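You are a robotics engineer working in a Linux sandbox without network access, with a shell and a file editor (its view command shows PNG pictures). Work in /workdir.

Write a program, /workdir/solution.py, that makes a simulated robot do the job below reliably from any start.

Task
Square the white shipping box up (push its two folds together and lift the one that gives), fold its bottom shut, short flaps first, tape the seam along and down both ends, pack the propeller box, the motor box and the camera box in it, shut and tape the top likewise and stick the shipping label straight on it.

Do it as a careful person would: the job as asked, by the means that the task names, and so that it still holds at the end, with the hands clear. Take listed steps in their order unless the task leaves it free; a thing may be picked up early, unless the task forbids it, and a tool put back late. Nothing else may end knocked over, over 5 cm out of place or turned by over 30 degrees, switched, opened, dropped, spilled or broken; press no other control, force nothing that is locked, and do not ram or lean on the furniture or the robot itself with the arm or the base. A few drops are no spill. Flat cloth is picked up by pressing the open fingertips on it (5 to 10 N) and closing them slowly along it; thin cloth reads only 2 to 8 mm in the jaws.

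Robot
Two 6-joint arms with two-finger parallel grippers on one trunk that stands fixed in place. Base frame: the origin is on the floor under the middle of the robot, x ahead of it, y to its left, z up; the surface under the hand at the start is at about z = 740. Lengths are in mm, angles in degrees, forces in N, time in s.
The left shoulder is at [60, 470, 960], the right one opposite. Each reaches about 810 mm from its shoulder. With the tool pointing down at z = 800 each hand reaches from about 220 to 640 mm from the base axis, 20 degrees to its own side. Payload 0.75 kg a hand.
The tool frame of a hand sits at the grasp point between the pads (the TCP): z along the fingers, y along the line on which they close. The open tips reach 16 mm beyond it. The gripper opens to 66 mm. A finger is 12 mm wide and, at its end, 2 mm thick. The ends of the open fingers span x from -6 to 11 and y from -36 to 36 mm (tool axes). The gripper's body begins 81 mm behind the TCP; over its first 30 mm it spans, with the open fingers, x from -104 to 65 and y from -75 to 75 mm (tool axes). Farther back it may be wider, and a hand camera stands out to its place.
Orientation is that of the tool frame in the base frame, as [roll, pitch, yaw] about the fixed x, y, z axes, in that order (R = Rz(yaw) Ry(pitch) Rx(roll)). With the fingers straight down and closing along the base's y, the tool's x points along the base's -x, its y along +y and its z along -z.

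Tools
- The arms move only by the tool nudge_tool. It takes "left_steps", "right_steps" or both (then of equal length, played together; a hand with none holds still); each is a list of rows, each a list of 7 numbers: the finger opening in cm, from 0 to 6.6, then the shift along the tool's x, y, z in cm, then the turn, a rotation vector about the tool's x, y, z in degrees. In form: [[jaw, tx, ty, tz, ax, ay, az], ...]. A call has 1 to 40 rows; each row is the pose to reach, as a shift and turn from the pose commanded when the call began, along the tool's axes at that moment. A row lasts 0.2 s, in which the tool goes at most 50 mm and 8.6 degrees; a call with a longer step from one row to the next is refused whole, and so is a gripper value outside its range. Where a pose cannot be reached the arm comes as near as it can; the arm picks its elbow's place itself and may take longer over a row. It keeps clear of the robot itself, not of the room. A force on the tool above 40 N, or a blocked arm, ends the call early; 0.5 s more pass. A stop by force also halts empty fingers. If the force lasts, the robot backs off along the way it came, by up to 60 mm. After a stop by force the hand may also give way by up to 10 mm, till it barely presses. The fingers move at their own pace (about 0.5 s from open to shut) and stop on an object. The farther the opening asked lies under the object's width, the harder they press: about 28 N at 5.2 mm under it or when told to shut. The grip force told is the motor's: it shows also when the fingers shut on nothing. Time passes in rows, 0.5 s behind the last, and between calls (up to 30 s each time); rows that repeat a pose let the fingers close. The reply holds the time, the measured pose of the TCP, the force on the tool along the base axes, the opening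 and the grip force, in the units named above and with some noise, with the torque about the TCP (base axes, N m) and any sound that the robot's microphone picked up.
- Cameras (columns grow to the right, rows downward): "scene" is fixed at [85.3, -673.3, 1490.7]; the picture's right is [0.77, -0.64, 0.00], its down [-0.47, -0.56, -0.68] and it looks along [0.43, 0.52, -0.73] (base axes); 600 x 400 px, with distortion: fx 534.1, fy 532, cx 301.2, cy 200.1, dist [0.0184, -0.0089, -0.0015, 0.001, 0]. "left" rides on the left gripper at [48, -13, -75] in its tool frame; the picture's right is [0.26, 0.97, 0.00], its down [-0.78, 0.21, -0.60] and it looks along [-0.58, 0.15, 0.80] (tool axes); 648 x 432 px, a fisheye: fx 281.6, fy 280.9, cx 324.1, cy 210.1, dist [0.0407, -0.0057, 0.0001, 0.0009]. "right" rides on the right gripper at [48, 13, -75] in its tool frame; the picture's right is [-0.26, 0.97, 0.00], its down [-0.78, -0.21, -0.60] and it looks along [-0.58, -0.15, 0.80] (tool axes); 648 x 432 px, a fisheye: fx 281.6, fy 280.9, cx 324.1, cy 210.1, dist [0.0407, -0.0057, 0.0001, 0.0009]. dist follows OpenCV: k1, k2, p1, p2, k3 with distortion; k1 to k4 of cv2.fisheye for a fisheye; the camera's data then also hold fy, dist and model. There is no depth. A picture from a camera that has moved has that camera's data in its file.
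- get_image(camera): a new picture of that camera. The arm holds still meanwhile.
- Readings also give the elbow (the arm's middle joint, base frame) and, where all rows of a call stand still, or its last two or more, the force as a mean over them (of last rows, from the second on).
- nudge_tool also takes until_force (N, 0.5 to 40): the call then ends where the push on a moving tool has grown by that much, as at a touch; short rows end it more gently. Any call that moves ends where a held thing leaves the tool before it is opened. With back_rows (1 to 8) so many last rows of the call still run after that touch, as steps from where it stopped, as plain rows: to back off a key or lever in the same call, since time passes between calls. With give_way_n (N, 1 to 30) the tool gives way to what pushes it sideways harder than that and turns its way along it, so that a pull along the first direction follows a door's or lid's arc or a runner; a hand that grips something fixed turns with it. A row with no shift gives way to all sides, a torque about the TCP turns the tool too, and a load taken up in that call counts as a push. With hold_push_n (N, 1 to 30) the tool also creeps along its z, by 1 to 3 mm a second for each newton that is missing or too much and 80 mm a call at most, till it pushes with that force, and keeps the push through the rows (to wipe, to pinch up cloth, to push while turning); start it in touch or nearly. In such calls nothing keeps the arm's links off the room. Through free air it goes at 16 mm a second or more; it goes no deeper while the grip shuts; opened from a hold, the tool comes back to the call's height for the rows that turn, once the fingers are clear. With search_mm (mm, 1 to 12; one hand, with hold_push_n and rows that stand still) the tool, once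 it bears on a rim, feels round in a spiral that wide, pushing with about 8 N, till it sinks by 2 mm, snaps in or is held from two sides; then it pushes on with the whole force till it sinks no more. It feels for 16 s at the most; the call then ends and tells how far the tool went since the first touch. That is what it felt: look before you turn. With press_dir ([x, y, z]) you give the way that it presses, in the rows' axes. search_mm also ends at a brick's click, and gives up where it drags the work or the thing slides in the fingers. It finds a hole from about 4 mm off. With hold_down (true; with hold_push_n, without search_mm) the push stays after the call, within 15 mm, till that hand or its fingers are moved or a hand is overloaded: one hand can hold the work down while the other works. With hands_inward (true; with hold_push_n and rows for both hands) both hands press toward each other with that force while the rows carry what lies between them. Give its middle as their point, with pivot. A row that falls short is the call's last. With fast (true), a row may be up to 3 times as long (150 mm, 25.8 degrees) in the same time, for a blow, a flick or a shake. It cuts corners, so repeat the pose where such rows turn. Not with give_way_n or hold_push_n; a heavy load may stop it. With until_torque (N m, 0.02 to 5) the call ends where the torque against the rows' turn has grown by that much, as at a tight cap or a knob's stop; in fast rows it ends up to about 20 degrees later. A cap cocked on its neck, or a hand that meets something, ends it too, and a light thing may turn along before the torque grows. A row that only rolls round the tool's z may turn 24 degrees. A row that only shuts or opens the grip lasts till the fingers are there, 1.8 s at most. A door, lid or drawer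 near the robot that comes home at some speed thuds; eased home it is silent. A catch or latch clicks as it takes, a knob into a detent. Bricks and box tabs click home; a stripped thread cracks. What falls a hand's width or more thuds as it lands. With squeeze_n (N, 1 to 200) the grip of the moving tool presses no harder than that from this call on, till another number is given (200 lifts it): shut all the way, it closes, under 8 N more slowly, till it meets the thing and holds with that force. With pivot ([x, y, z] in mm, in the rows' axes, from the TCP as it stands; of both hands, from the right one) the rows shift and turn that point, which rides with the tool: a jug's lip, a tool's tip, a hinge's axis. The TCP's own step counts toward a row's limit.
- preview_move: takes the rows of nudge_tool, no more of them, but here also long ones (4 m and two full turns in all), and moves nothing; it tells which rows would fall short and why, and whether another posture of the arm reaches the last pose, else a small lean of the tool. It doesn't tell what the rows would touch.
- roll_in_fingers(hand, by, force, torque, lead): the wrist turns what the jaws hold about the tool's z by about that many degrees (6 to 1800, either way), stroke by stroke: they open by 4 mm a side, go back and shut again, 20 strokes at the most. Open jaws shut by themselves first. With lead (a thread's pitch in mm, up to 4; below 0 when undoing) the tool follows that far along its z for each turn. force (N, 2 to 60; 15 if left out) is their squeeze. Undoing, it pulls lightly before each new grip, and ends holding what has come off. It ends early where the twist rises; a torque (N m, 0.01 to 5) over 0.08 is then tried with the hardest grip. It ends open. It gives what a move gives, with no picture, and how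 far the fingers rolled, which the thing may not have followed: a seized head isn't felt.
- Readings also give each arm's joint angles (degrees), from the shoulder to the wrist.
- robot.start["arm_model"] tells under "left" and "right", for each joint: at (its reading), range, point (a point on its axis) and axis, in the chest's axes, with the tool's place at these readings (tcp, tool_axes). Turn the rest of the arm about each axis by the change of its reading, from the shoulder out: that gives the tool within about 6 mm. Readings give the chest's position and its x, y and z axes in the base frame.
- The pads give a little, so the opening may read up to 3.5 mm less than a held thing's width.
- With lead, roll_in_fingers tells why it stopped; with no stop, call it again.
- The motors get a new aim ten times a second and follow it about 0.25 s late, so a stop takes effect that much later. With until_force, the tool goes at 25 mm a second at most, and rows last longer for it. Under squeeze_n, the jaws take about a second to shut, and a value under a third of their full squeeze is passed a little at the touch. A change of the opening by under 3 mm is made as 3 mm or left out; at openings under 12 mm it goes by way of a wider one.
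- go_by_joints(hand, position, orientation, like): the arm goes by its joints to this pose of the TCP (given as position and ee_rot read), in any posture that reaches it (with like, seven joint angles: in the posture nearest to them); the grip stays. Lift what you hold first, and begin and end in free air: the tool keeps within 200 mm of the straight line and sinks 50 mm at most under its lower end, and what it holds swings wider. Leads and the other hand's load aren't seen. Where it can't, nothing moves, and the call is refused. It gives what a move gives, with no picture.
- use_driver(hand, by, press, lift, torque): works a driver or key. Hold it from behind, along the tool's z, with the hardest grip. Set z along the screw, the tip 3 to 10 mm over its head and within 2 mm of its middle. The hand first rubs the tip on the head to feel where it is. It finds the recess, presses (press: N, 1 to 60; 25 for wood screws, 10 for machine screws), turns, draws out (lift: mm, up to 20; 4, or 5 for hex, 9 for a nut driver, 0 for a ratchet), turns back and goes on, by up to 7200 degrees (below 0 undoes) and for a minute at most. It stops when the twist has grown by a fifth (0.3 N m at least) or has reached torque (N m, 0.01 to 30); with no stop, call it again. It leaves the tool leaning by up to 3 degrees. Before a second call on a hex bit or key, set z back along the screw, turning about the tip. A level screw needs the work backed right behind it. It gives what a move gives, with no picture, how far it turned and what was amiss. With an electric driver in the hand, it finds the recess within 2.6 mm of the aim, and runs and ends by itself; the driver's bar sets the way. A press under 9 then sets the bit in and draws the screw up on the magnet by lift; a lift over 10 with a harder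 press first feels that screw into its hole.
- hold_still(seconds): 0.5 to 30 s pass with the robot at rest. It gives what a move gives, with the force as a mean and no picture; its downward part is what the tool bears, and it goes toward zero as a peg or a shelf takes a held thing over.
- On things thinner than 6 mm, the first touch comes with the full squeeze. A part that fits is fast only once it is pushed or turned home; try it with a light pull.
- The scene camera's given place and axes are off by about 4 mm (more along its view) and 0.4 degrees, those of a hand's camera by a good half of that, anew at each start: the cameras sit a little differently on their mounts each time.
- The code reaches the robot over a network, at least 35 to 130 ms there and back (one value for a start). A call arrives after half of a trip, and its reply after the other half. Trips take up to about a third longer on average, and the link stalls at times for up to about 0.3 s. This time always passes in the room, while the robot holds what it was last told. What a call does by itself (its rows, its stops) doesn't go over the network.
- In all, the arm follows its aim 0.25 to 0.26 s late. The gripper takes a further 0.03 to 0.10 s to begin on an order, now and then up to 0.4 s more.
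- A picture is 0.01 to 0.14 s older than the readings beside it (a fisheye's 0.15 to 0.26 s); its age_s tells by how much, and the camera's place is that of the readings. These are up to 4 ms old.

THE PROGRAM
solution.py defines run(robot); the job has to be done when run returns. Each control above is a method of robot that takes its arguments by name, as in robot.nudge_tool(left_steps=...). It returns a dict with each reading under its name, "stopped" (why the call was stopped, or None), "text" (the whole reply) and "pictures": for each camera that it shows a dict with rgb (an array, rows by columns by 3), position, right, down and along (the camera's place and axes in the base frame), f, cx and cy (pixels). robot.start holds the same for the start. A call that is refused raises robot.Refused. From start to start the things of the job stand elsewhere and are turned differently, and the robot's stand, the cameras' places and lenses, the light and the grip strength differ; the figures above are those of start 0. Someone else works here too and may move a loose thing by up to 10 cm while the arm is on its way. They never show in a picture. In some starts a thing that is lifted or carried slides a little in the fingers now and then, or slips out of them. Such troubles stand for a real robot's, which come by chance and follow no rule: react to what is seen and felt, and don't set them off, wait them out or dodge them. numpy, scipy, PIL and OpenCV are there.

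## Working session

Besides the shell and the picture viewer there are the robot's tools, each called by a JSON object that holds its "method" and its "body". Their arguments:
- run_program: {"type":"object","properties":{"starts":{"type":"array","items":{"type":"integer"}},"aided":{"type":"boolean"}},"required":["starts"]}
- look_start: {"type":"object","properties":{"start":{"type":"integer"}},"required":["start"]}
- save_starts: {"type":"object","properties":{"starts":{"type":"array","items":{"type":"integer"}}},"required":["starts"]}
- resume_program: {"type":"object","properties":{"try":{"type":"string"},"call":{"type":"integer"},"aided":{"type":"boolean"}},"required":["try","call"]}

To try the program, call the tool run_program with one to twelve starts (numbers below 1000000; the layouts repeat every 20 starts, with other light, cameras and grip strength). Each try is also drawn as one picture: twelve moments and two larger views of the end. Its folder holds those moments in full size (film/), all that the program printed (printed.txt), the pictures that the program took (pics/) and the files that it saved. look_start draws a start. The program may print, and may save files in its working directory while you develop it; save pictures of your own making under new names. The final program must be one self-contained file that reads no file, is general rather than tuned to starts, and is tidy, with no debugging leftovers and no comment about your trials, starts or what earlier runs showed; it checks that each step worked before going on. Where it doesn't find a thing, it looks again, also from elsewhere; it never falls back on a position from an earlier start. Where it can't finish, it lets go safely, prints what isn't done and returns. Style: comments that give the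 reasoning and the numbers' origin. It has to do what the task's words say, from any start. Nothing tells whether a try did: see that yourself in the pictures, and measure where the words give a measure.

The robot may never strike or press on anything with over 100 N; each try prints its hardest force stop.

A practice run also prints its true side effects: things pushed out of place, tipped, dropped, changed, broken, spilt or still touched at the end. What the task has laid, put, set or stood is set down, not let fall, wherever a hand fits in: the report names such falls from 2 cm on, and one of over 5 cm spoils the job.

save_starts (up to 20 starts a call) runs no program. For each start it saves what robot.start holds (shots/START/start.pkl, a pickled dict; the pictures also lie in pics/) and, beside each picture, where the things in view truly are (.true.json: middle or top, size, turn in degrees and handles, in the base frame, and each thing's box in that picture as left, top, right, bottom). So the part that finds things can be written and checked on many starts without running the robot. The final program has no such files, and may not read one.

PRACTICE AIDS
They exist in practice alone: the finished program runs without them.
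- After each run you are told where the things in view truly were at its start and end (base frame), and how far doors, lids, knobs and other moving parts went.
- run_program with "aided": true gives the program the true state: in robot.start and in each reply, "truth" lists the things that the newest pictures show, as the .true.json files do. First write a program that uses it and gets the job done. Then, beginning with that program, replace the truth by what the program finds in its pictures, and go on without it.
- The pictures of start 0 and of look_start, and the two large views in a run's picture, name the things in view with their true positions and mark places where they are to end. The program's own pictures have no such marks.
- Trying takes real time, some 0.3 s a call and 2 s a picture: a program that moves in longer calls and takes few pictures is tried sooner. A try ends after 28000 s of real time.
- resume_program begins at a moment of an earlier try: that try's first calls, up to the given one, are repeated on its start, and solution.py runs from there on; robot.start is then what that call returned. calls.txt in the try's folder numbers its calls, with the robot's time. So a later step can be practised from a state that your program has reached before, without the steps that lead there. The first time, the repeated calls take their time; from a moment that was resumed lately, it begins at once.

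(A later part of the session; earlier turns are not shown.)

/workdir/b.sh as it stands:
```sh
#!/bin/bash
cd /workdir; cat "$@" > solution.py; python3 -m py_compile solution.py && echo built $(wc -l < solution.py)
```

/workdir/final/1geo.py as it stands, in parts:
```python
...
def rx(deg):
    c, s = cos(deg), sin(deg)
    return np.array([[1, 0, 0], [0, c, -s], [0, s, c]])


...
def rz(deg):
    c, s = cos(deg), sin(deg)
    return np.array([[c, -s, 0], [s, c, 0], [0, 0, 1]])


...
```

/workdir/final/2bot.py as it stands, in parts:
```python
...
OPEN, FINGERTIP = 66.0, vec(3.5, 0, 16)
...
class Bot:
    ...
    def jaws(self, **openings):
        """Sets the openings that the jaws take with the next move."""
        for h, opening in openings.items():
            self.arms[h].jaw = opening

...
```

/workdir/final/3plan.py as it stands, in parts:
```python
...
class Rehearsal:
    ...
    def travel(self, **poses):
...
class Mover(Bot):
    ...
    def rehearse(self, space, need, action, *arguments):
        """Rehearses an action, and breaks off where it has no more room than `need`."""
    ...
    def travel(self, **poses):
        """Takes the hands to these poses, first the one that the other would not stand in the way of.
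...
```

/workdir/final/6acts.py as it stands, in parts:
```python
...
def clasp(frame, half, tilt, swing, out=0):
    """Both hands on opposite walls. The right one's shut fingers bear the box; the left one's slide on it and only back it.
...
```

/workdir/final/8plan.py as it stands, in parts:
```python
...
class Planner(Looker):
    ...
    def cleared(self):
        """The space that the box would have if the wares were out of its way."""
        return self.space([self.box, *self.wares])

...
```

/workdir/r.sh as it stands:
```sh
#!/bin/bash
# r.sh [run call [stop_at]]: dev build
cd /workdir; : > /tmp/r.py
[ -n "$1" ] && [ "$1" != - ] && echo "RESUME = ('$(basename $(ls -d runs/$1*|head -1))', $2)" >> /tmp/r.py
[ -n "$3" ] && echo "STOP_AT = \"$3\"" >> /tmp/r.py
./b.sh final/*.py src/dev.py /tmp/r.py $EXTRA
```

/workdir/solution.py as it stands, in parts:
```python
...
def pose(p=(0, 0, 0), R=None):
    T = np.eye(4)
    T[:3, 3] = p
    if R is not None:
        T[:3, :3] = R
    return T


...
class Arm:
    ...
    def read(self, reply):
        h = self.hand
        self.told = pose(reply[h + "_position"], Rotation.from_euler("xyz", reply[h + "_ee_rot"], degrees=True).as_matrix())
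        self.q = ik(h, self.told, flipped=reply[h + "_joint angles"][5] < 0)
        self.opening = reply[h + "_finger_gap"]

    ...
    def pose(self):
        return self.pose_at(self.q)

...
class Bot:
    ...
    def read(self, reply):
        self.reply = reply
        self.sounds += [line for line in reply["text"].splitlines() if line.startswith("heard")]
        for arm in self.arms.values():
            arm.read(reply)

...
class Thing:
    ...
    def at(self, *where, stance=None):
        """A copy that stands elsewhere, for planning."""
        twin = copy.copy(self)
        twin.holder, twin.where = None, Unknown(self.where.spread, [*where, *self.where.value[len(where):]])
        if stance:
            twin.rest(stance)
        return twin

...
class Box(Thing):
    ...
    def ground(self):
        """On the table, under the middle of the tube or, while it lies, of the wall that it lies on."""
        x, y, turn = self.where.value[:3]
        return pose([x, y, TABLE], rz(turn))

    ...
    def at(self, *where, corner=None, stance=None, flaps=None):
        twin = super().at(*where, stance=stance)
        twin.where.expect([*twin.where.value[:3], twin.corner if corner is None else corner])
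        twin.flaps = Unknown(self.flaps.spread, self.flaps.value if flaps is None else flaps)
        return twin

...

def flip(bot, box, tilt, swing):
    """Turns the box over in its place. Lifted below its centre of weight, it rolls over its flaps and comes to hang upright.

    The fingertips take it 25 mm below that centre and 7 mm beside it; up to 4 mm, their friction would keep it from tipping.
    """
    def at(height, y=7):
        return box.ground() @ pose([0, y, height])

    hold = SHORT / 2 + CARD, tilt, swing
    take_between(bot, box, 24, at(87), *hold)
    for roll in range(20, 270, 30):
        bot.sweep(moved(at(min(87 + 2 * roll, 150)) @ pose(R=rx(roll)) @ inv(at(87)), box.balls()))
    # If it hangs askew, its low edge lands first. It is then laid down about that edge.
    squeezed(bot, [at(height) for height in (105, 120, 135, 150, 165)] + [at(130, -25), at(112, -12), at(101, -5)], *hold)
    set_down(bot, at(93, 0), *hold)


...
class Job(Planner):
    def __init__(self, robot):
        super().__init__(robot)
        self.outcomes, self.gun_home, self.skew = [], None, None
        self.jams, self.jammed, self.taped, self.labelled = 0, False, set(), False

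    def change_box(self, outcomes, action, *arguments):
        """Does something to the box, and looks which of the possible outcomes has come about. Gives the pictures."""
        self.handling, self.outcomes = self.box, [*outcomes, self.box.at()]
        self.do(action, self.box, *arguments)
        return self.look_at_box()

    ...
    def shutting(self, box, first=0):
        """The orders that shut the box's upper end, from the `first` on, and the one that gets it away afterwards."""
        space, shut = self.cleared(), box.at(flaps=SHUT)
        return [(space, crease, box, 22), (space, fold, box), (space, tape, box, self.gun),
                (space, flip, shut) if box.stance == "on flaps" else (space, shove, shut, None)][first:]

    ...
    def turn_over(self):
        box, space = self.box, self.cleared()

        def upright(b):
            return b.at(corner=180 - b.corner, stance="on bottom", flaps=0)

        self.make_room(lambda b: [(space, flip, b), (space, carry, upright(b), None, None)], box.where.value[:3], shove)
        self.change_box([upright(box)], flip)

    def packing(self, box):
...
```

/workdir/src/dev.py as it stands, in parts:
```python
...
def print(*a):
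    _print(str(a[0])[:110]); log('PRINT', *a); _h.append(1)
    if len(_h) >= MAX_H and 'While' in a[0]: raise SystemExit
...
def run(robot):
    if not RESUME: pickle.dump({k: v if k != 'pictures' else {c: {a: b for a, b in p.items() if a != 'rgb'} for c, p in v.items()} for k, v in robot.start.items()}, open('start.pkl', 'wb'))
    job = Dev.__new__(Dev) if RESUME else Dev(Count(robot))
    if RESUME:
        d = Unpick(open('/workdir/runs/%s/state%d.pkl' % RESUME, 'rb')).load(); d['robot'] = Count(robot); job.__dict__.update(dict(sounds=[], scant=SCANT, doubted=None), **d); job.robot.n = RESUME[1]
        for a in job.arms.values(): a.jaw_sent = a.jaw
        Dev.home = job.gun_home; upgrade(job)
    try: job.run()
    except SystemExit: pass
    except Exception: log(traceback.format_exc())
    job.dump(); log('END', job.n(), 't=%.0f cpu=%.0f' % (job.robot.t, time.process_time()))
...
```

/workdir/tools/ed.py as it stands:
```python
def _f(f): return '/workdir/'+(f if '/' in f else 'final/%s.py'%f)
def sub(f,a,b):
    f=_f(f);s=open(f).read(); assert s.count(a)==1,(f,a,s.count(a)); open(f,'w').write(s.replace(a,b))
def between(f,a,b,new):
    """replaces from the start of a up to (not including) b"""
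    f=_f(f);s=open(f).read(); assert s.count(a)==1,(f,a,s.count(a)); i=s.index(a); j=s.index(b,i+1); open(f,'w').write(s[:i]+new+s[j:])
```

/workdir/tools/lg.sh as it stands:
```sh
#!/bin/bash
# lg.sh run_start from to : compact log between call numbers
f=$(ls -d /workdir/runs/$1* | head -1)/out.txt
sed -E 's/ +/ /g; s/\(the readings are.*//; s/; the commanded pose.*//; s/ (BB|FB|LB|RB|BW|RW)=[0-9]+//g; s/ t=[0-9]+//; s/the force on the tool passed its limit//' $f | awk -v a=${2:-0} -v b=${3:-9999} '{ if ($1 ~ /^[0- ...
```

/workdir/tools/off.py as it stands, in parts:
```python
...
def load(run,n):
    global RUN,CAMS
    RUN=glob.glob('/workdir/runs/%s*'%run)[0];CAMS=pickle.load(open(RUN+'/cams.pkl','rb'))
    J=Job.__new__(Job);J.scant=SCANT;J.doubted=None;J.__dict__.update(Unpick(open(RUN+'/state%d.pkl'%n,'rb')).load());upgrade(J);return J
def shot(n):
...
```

{"method": "resume_program", "body": {"try": "129_start50", "call": 531, "aided": true}}

```text
start 50: the program ran to its end; ended at 1007 s after 44 calls; force stops 0; side effects: none; picture: runs/138_start50/film.png
truly, at the start (base frame, mm): white shipping box middle [383.0, -180.0, 742.0], turned -90.0 degrees; propeller box middle [393.0, 55.0, 755.0], turned -88.0 degrees; white shipping box inside top [338.0, -180.0, 818.0], turned -90.0 degrees; motor box middle [300.0, 5.0, 760.0], turned -86.0 degrees; camera box middle [284.0, 125.0, 757.0], turned -41.0 degrees; shipping label middle [515.0, 85.0, 815.0], turned -90.0 degrees; white shipping box back top flap middle [472.0, -330.0, 751.0], turned to 0.0 degrees (shut 90.0, open 0.0); white shipping box back wall middle [383.0, -330.0, 751.0], turned to 178.0 degrees (shut 90.0, open 0.0); white shipping box front top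 flap middle [472.0, -180.0, 742.0], turned to 0.0 degrees (shut 90.0, open 0.0); white shipping box left top flap middle [468.0, -145.0, 748.0], turned to 0.0 degrees (shut 90.0, open 0.0); white shipping box left wall middle [383.0, -145.0, 748.0], turned to 2.0 degrees (shut 90.0, open 0.0); white shipping box back bottom flap middle [294.0, -330.0, 751.0], turned to 0.0 degrees (shut 90.0, open 0.0); label feeder middle [541.0, 85.0, 777.0], turned -90.0 degrees; white shipping box front bottom flap middle [294.0, -180.0, 742.0], turned to 0.0 degrees (shut 90.0, open 0.0); white shipping box left bottom flap middle [298.0, -145.0, 748.0], turned to 0.0 degrees (shut 90.0, open 0.0); blue tape gun middle [419.0, -566.0, 769.0], turned 10.0 degrees
truly, at the end (base frame, mm): white shipping box middle [297.0, -93.0, 792.0], turned 144.0 degrees; propeller box middle [310.0, 283.0, 755.0], turned 0.0 degrees; motor box middle [432.0, 282.0, 760.0], turned 1.0 degrees; camera box middle [509.0, 242.0, 757.0], turned 45.0 degrees; shipping label middle [515.0, 85.0, 815.0], turned -90.0 degrees; white shipping box right top flap middle [250.0, 37.0, 877.0], turned to 0.0 degrees (shut 90.0, open 0.0); white shipping box left top flap middle [430.0, -95.0, 877.0], turned to 0.0 degrees (shut 90.0, open 0.0); white shipping box back top flap middle [382.0, 34.0, 881.0], turned to 0.5 degrees (shut 90.0, open 0.0); white shipping box front top flap middle [297.0, -93.0, 881.0], turned to 0.9 degrees (shut 90.0, open 0.0); white shipping box right wall middle [250.0, 37.0, 792.0], turned to 87.4 degrees (shut 90.0, open 0.0); white shipping box left wall middle [430.0, -95.0, 792.0], turned to 87.4 degrees (shut 90.0, open 0.0); white shipping box back wall middle [383.0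, 35.0, 792.0], turned to 92.6 degrees (shut 90.0, open 0.0); white shipping box right bottom flap middle [281.0, 16.0, 746.0], turned to 89.9 degrees (shut 90.0, open 0.0); white shipping box back bottom flap middle [360.0, 4.0, 742.0], turned to 90.2 degrees (shut 90.0, open 0.0); white shipping box left bottom flap middle [398.0, -74.0, 746.0], turned to 89.9 degrees (shut 90.0, open 0.0); white shipping box front bottom flap middle [320.0, -62.0, 742.0], turned to 90.2 degrees (shut 90.0, open 0.0)
truly, parts that move: white shipping box back top flap turns from 90 (shut) to 0 (open) degrees: 0 at the start, 0 to 0.5 on the way, 0.5 at the end; white shipping box back wall turns from 90 (shut) to 0 (open) degrees: 178 at the start, 92.6 to 178 on the way, 92.6 at the end; white shipping box front top flap turns from 90 (shut) to 0 (open) degrees: 0 at the start, 0 to 1 on the way, 0.9 at the end; white shipping box left top flap turns from 90 (shut) to 0 (open) degrees: 0 at the start, 0 to 0 on the way, 0 at the end; white shipping box left wall turns from 90 (shut) to 0 (open) degrees: 2 at the start, 2 to 87.4 on the way, 87.4 at the end; white shipping box back bottom flap turns from 90 (shut) to 0 (open) degrees: 0 at the start, 0 to 90.3 on the way, 90.2 at the end; white shipping box front bottom flap turns from 90 (shut) to 0 (open) degrees: 0 at the start, 0 to 90.3 on the way, 90.2 at the end; white shipping box left bottom flap turns from 90 (shut) to 0 (open) degrees: 0 at the start, 0 to 91.6 on the way, 89.9 at the end
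```

```bash
cd /workdir && W=290 tools/lg.sh 138_start50 | head -36; echo "ERR, ONCE = -6, False" > /tmp/y.py; EXTRA="src/scan_flip6.py /tmp/y.py" ./r.sh 129_start50 531 "bend the long top flaps out"
```

```text
STEP 531 turn the box over cpu=0
 531 flip shippi room 6 (50, -30)
 roll -0 {'r': '-13,41', 'l': '-16,41'} []
 roll 0 {'r': '-13,41', 'l': '-17,42'} []
 roll 1 {'r': '-12,40', 'l': '-17,42'} []
 roll 6 14 25 39 -119 179 180 180 {'r': '-5,35', 'l': '-14,47'} []
 roll -180 {'r': '-5,36', 'l': '-15,47'} []
 share (5, 2, 8) 54 0.00
 575 look on bottom [336.5 -32.2 53.5 92.9] fl [0. 1. 0. 3.] met 0.62 | off [-3. -3.1 0.2] yaw 144.0 tilt 90 LW=87
END 575 cpu=2
built 2581
```

{"method": "resume_program", "body": {"try": "129_start50", "call": 531, "aided": true}}

```text
start 50: the program ran to its end; ended at 1217 s after 215 calls; force stops 0; side effects: none; picture: runs/139_start50/film.png
truly, at the start (base frame, mm): white shipping box middle [383.0, -180.0, 742.0], turned -90.0 degrees; propeller box middle [393.0, 55.0, 755.0], turned -88.0 degrees; white shipping box inside top [338.0, -180.0, 818.0], turned -90.0 degrees; motor box middle [300.0, 5.0, 760.0], turned -86.0 degrees; camera box middle [284.0, 125.0, 757.0], turned -41.0 degrees; shipping label middle [515.0, 85.0, 815.0], turned -90.0 degrees; white shipping box back top flap middle [472.0, -330.0, 751.0], turned to 0.0 degrees (shut 90.0, open 0.0); white shipping box back wall middle [383.0, -330.0, 751.0], turned to 178.0 degrees (shut 90.0, open 0.0); white shipping box front top flap middle [472.0, -180.0, 742.0], turned to 0.0 degrees (shut 90.0, open 0.0); white shipping box left top flap middle [468.0, -145.0, 748.0], turned to 0.0 degrees (shut 90.0, open 0.0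); white shipping box left wall middle [383.0, -145.0, 748.0], turned to 2.0 degrees (shut 90.0, open 0.0); white shipping box back bottom flap middle [294.0, -330.0, 751.0], turned to 0.0 degrees (shut 90.0, open 0.0); label feeder middle [541.0, 85.0, 777.0], turned -90.0 degrees; white shipping box front bottom flap middle [294.0, -180.0, 742.0], turned to 0.0 degrees (shut 90.0, open 0.0); white shipping box left bottom flap middle [298.0, -145.0, 748.0], turned to 0.0 degrees (shut 90.0, open 0.0); blue tape gun middle [419.0, -566.0, 769.0], turned 10.0 degrees
truly, at the end (base frame, mm): white shipping box middle [323.0, -96.0, 792.0], turned 146.0 degrees; propeller box middle [310.0, 283.0, 755.0], turned 0.0 degrees; motor box middle [432.0, 282.0, 760.0], turned 1.0 degrees; camera box middle [509.0, 242.0, 757.0], turned 45.0 degrees; shipping label middle [515.0, 85.0, 815.0], turned -90.0 degrees; white shipping box right top flap middle [270.0, 31.0, 878.0], turned to 0.0 degrees (shut 90.0, open 0.0); white shipping box left top flap middle [456.0, -94.0, 878.0], turned to 0.0 degrees (shut 90.0, open 0.0); white shipping box front top flap middle [324.0, -96.0, 881.0], turned to 1.1 degrees (shut 90.0, open 0.0); white shipping box back top flap middle [403.0, 34.0, 882.0], turned to 0.3 degrees (shut 90.0, open 0.0); white shipping box right wall middle [271.0, 32.0, 793.0], turned to 87.4 degrees (shut 90.0, open 0.0); white shipping box left wall middle [457.0, -93.0, 793.0], turned to 87.4 degrees (shut 90.0, open 0.0); white shipping box back wall middle [404.0, 35.0, 793.0], turned to 92.6 degrees (shut 90.0, open 0.0); white shipping box right bottom flap middle [303.0, 12.0, 746.0], turned to 89.7 degrees (shut 90.0, open 0.0); white shipping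 box left bottom flap middle [424.0, -73.0, 746.0], turned to 89.7 degrees (shut 90.0, open 0.0); white shipping box back bottom flap middle [383.0, 3.0, 742.0], turned to 89.6 degrees (shut 90.0, open 0.0); white shipping box front bottom flap middle [345.0, -64.0, 742.0], turned to 90.0 degrees (shut 90.0, open 0.0)
truly, parts that move: white shipping box back top flap turns from 90 (shut) to 0 (open) degrees: 0 at the start, 0 to 0.5 on the way, 0.3 at the end; white shipping box back wall turns from 90 (shut) to 0 (open) degrees: 178 at the start, 92.6 to 178 on the way, 92.6 at the end; white shipping box front top flap turns from 90 (shut) to 0 (open) degrees: 0 at the start, 0 to 1.1 on the way, 1.1 at the end; white shipping box left top flap turns from 90 (shut) to 0 (open) degrees: 0 at the start, 0 to 0 on the way, 0 at the end; white shipping box left wall turns from 90 (shut) to 0 (open) degrees: 2 at the start, 2 to 87.4 on the way, 87.4 at the end; white shipping box back bottom flap turns from 90 (shut) to 0 (open) degrees: 0 at the start, 0 to 90.3 on the way, 89.6 at the end; white shipping box front bottom flap turns from 90 (shut) to 0 (open) degrees: 0 at the start, 0 to 90.3 on the way, 90 at the end; white shipping box left bottom flap turns from 90 (shut) to 0 (open) degrees: 0 at the start, 0 to 91.6 on the way, 89.7 at the end
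```

```bash
cd /workdir && W=290 tools/lg.sh 139_start50 | head -36
```

```text
STEP 531 turn the box over cpu=0
 531 flip shippi room 13 (50, -30)
 roll 0 {'r': '1,40', 'l': '-4,40'} []
 roll 0 {'r': '2,40', 'l': '-5,40'} []
 roll 1 {'r': '1,40', 'l': '-5,40'} []
 roll 0 -0 -0 -0 -0 0 1 0 {'r': '1,40', 'l': '-3,34'} []
 roll 0 {'r': '1,40', 'l': '-5,39'} []
 572 look on flaps [352.4 -42.4 55.3 87.5] fl [90. 90. 90. 89.] met 0.68 | off [-4. -2.6 -0.5] yaw -34.0 tilt 90 LW=87
STEP 572 turn the box over cpu=2
 572 flip shippi room 14 (50, -30)
 roll 0 {'r': '-0,42', 'l': '-3,37'} []
 roll 0 {'r': '-1,42', 'l': '-4,38'} []
 roll 0 {'r': '-1,43', 'l': '-8,40'} []
 roll -0 0 1 1 1 1 1 1 {'r': '-0,41', 'l': '-7,37'} []
 roll 1 {'r': '-1,42', 'l': '-9,38'} []
 616 look on flaps [355.3 -39.4 55.6 87.5] fl [90. 90. 89. 89.] met 0.71 | off [-3.8 -2.8 -0.5] yaw -34.0 tilt 90 LW=87
STEP 616 turn the box over cpu=4
 616 flip shippi room 14 (50, -30)
 roll -0 {'r': '2,40', 'l': '-4,39'} []
 roll 0 {'r': '1,41', 'l': '-8,42'} []
 roll 0 {'r': '1,40', 'l': '-4,41'} []
 roll 0 0 -0 1 0 0 1 1 {'r': '1,42', 'l': '-5,36'} []
 roll 0 {'r': '1,41', 'l': '-6,38'} []
 658 look on flaps [357.1 -36.4 55.5 87.6] fl [90. 90. 89. 89.] met 0.68 | off [-3.9 -2.8 -0.5] yaw -34.0 tilt 90 LW=87
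STEP 658 turn the box over cpu=5
 658 flip shippi room 15 (50, -30)
 roll 0 {'r': '1,42', 'l': '-4,40'} []
 roll -0 {'r': '2,42', 'l': '-7,39'} []
 roll -0 {'r': '1,42', 'l': '-4,39'} []
 roll 0 -1 0 -0 -1 0 0 -0 {'r': '2,41', 'l': '-5,37'} []
 roll -0 {'r': '1,41', 'l': '-5,37'} []
 702 look on flaps [359.5 -35.3 55.7 87.4] fl [90. 90. 89. 89.] met 0.68 | off [-4.6 -2.7 -0.5] yaw -34.0 tilt 90 LW=87
STEP 702 turn the box over cpu=7
 702 flip shippi room 16 (50, -30)
 roll 0 {'r': '-1,41', 'l': '-5,39'} []
 roll 0 {'r': '-0,41', 'l': '-5,40'} []
```

```bash
cd /workdir && cat > /tmp/e.py <<'E'
exec(open('/workdir/tools/ed.py').read())
sub('6acts', "def flip(bot, box, tilt, swing):", "def flip(bot, box, aside, tilt, swing):")
sub('6acts', "The fingertips take it 25 mm below that centre and 7 mm beside it; up to 4 mm, their friction would keep it from tipping.", "The fingertips take it 25 mm below that centre and `aside` of it. Up to 5 mm aside, friction would keep it from tipping.")
sub('6acts', '''    def at(height, y=7):
        return box.ground() @ pose([0, y, height])
''', '''    def at(height, y=aside):
        return box.ground() @ pose([0, y, height])
''')
sub('9job', "(space, flip, shut) if", "(space, flip, shut, self.aside) if")
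sub('9job', "[(space, flip, b), (space", "[(space, flip, b, self.aside), (space")
sub('9job', '''        self.change_box([upright(box)], flip)
''', '''        self.change_box([upright(box)], flip, self.aside)
        # Should it not have tipped, it is taken farther from its middle.
        self.aside += 4
''')
sub('9job', "self.outcomes, self.gun_home, self.skew = [], None, None", "self.outcomes, self.gun_home, self.skew, self.aside = [], None, None, 11")
E
python3 /tmp/e.py; sed -i 's/dict(sounds=\[\], scant=SCANT, doubted=None)/dict(sounds=[], scant=SCANT, doubted=None, aside=11)/' src/dev.py; sed -i 's/J.doubted=None;/J.doubted=None;J.aside=11;/' tools/off.py; echo "ERR = 5" > /tmp/y.py; EXTRA="src/scan_flip6.py /tmp/y.py" ./r.sh 129_start50 531; sed -i 's/at(87)/at(94)/g; s/at(93, 0)/at(86, 0)/; s/at(130, -25), at(112, -12), at(101, -5)/at(123, -25), at(105, -12), at(94, -5)/' solution.py; cat /tmp/fa2.txt
```

```text
built 2582
```

{"method": "resume_program", "body": {"try": "129_start50", "call": 531, "aided": true}}

```text
start 50: the program ran to its end; ended at 1098 s after 85 calls; force stops 0; side effects: none; picture: runs/140_start50/film.png
truly, at the start (base frame, mm): white shipping box middle [383.0, -180.0, 742.0], turned -90.0 degrees; propeller box middle [393.0, 55.0, 755.0], turned -88.0 degrees; white shipping box inside top [338.0, -180.0, 818.0], turned -90.0 degrees; motor box middle [300.0, 5.0, 760.0], turned -86.0 degrees; camera box middle [284.0, 125.0, 757.0], turned -41.0 degrees; shipping label middle [515.0, 85.0, 815.0], turned -90.0 degrees; white shipping box back top flap middle [472.0, -330.0, 751.0], turned to 0.0 degrees (shut 90.0, open 0.0); white shipping box back wall middle [383.0, -330.0, 751.0], turned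 to 178.0 degrees (shut 90.0, open 0.0); white shipping box front top flap middle [472.0, -180.0, 742.0], turned to 0.0 degrees (shut 90.0, open 0.0); white shipping box left top flap middle [468.0, -145.0, 748.0], turned to 0.0 degrees (shut 90.0, open 0.0); white shipping box left wall middle [383.0, -145.0, 748.0], turned to 2.0 degrees (shut 90.0, open 0.0); white shipping box back bottom flap middle [294.0, -330.0, 751.0], turned to 0.0 degrees (shut 90.0, open 0.0); label feeder middle [541.0, 85.0, 777.0], turned -90.0 degrees; white shipping box front bottom flap middle [294.0, -180.0, 742.0], turned to 0.0 degrees (shut 90.0, open 0.0); white shipping box left bottom flap middle [298.0, -145.0, 748.0], turned to 0.0 degrees (shut 90.0, open 0.0); blue tape gun middle [419.0, -566.0, 769.0], turned 10.0 degrees
truly, at the end (base frame, mm): white shipping box middle [335.0, 4.0, 742.0], turned 17.0 degrees; camera box middle [509.0, 242.0, 757.0], turned 45.0 degrees; shipping label middle [515.0, 85.0, 815.0], turned -90.0 degrees; nose camera middle [282.0, 480.0, 750.0], turned -90.0 degrees; green clip-in battery middle [380.0, 447.0, 754.0], turned -90.0 degrees; purple flight controller middle [280.0, 550.0, 745.0], turned -90.0 degrees; white shipping box back top flap middle [315.0, 91.0, 895.0], turned to 0.4 degrees (shut 90.0, open 0.0); top plate middle [383.0, 540.0, 747.0], turned -90.0 degrees; blue tape gun middle [418.0, -696.0, 769.0], turned 11.0 degrees; white shipping box right top flap middle [419.0, 118.0, 818.0], turned to 1.2 degrees (shut 90.0, open 0.0); red trainer propeller middle [531.0, 500.0, 750.0], turned 0.0 degrees; white shipping box left top flap middle [206.0, 53.0, 819.0], turned to 0.1 degrees (shut 90.0, open 0.0);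 white shipping box back wall middle [341.0, 6.0, 895.0], turned to 92.6 degrees (shut 90.0, open 0.0)
truly, parts that move: white shipping box back top flap turns from 90 (shut) to 0 (open) degrees: 0 at the start, 0 to 0.5 on the way, 0.4 at the end; white shipping box back wall turns from 90 (shut) to 0 (open) degrees: 178 at the start, 92.6 to 178 on the way, 92.6 at the end; white shipping box front top flap turns from 90 (shut) to 0 (open) degrees: 0 at the start, 0 to 15.3 on the way, 14.5 at the end; white shipping box left top flap turns from 90 (shut) to 0 (open) degrees: 0 at the start, 0 to 1.6 on the way, 0.1 at the end; white shipping box left wall turns from 90 (shut) to 0 (open) degrees: 2 at the start, 2 to 87.4 on the way, 87.4 at the end; white shipping box back bottom flap turns from 90 (shut) to 0 (open) degrees: 0 at the start, 0 to 90.3 on the way, 90.1 at the end; white shipping box front bottom flap turns from 90 (shut) to 0 (open) degrees: 0 at the start, 0 to 90.3 on the way, 90.2 at the end; white shipping box left bottom flap turns from 90 (shut) to 0 (open) degrees: 0 at the start, 0 to 91.6 on the way, 89.9 at the end
Giving up: cannot find the shipping box. Not done: bend the long top flaps out; pack the propeller box; pack t
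```

```bash
cd /workdir && W=290 tools/lg.sh 140_start50 | head -36
```

```text
STEP 531 turn the box over cpu=0
 531 flip shippi room 4 (50, -30)
 roll -0 {'r': '-15,34', 'l': '-19,36'} []
 roll -0 {'r': '-15,33', 'l': '-20,36'} []
 roll 0 {'r': '-15,34', 'l': '-19,35'} []
 roll 2 9 18 30 -175 117 112 106 {'r': '30,13', 'l': '34,5'} []
 roll 90 {'r': '31,14', 'l': '35,13'} []
PRINT Giving up: cannot find the shipping box. Not done: bend the long top flaps out; pack the propeller box; pack the motor box; pack the camera box; fold the top's short flaps; fold the top's long flaps; tape the top; stick the label on; put the tape gun back.
END 616 cpu=7
```

```bash
cd /workdir && cat /tmp/fa2.txt; cat > /tmp/a.py <<'E'
exec(open('/workdir/tools/off.py').read())
job = load('129_start50', 531)
sp = job.cleared()
def room(T, swing, twist):
    def act(bot):
        bot.jaws(left=OPEN, right=0)
        for out in (0, 25): bot.travel(right=T @ pose(R=rx(twist)) @ clasp(np.eye(4), 78.5, 50, swing, out)['right'])
    return job.rehearse(sp, -200, act).room
for p in ((351,-44,55),(355,-48,47),(378,-70,54),(348,-86,54),(358,-43,75)):
    for sw in (-15, -30, -45):
        print(p, sw, ' | '.join(' '.join('%3.0f' % min(99, room(pose([*p[:2], 740+z], rz(p[2])), sw, tw)) for tw in (-25, -12, 0, 12, 25)) for z in (82, 90, 130, 165)))
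E
python3 /tmp/a.py
```

```text
32 91s park:p[l22/-14] park:c slide:25 park:m carry:28 carry:29 carry:17 carry:41 shove:10
33 56s[l55] park:p park:m slide:37 carry:28 carry:29 NOPARK:c carry:27 NOPARK:c NOPARK:c[l40/-14] park:c carry:24 shove:14
34 56s park:p slide:16 carry:28 carry:29 park:m carry:55 pick:1 carry:16
35 63s park:p slide:30 carry:28 carry:29 carry:35 carry:34
36 81s park:m[l40] park:c slide:12 carry:28 carry:29 carry:17 carry:30 shove:10
37 48s pick:5[l40/14] park:p park:m slide:17 carry:28 carry:29 carry:60 carry:27 shove:18
38 96s park:p[l40] park:m slide:8 open_:4 park:c stand:7 carry:36 carry:24 carry:21 carry:23 shove:8
39 45s[r55] park:p park:m slide:15 park:p carry:19 park:c carry:18 creas:6 shove:19 park:c carry:21 NOPARK:c park:c carry:47 shove:9
(351, -44, 55) -15  -7   3  13 -38  20 |  -2  10  20 -37  16 |  37  49  24  -4   5 |  72  63  27  -2   9
(351, -44, 55) -30 -18  -6   8  22 -26 | -14   2  17  25  -6 |  26  42  57  30  -2 |  62  78  73  41  16
(351, -44, 55) -45 -24 -21 -18  -3  12 | -17 -21 -10   5  20 |  -8  12  30  46  59 |  27  47  67  81  67
(355, -48, 47) -15 -12  -1   8  16 -28 |  -4   7  16  17 -27 |  37  48  49  11  -6 |  72  83  55  18  -4
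(355, -48, 47) -30 -22  -6   8  17   4 | -14   2  16  25   4 |  26  42  57  54  13 |  62  78  92  65  30
(355, -48, 47) -45 -25 -29 -18  -3  12 | -25 -29 -10   5  20 |  -8  12  30  45  60 |  27  47  67  81  92
(378, -70, 54) -15  11  24  29 -35  27 |  18  27  25 -35  24 |  46  53  14 -30  16 |  78  52  16  -3  20
(378, -70, 54) -30   7  11  21  17  -6 |   7  14  27  16  -7 |  31  47  57  19  -2 |  65  81  62  30  15
(378, -70, 54) -45   2   4   4  11  26 |   2   4   4  16  31 |   9  17  34  50  49 |  33  49  69  84  57
(348, -86, 54) -15 -11   0  10 -13  30 |  -4   8  18 -14  27 |  37  48  22  -6  13 |  72  61  23  -3  15
(348, -86, 54) -30 -22  -6   8  20 -10 | -14   2  16  23  -5 |  26  42  57  25  -4 |  62  78  70  36  13
(348, -86, 54) -45 -25 -26 -18  -3  12 | -22 -26 -10   5  20 |  -8  12  30  46  56 |  27  47  67  81  63
(358, -43, 75) -15  25 -24  18  34  68 |  30 -23  15  33  69 |  51 -14  -0  34  74 |  34  -4   2  42  82
(358, -43, 75) -30  17  40  17  -2  27 |  22  45  13  -3  28 |  53  42  -1  -2  39 |  79  31  -2  12  52
(358, -43, 75) -45   3  18  21   1 -31 |   8  23  26   8 -28 |  31  37  48  35  -4 |  50  62  70  26  -2
```

```bash
cd /workdir; ls; wc -l final/*.py
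```

```text
__pycache__
b.sh
final
final_bak10
final_bak13
final_bak14
final_bak15
final_bak16
out.txt
pics
r.sh
runs
shots
solution.py
src
start0
tools
v
   197 final/1geo.py
   192 final/2bot.py
   290 final/3plan.py
   310 final/4see.py
   275 final/5things.py
   525 final/6acts.py
   191 final/7look.py
   160 final/8plan.py
   298 final/9job.py
  2438 total
```

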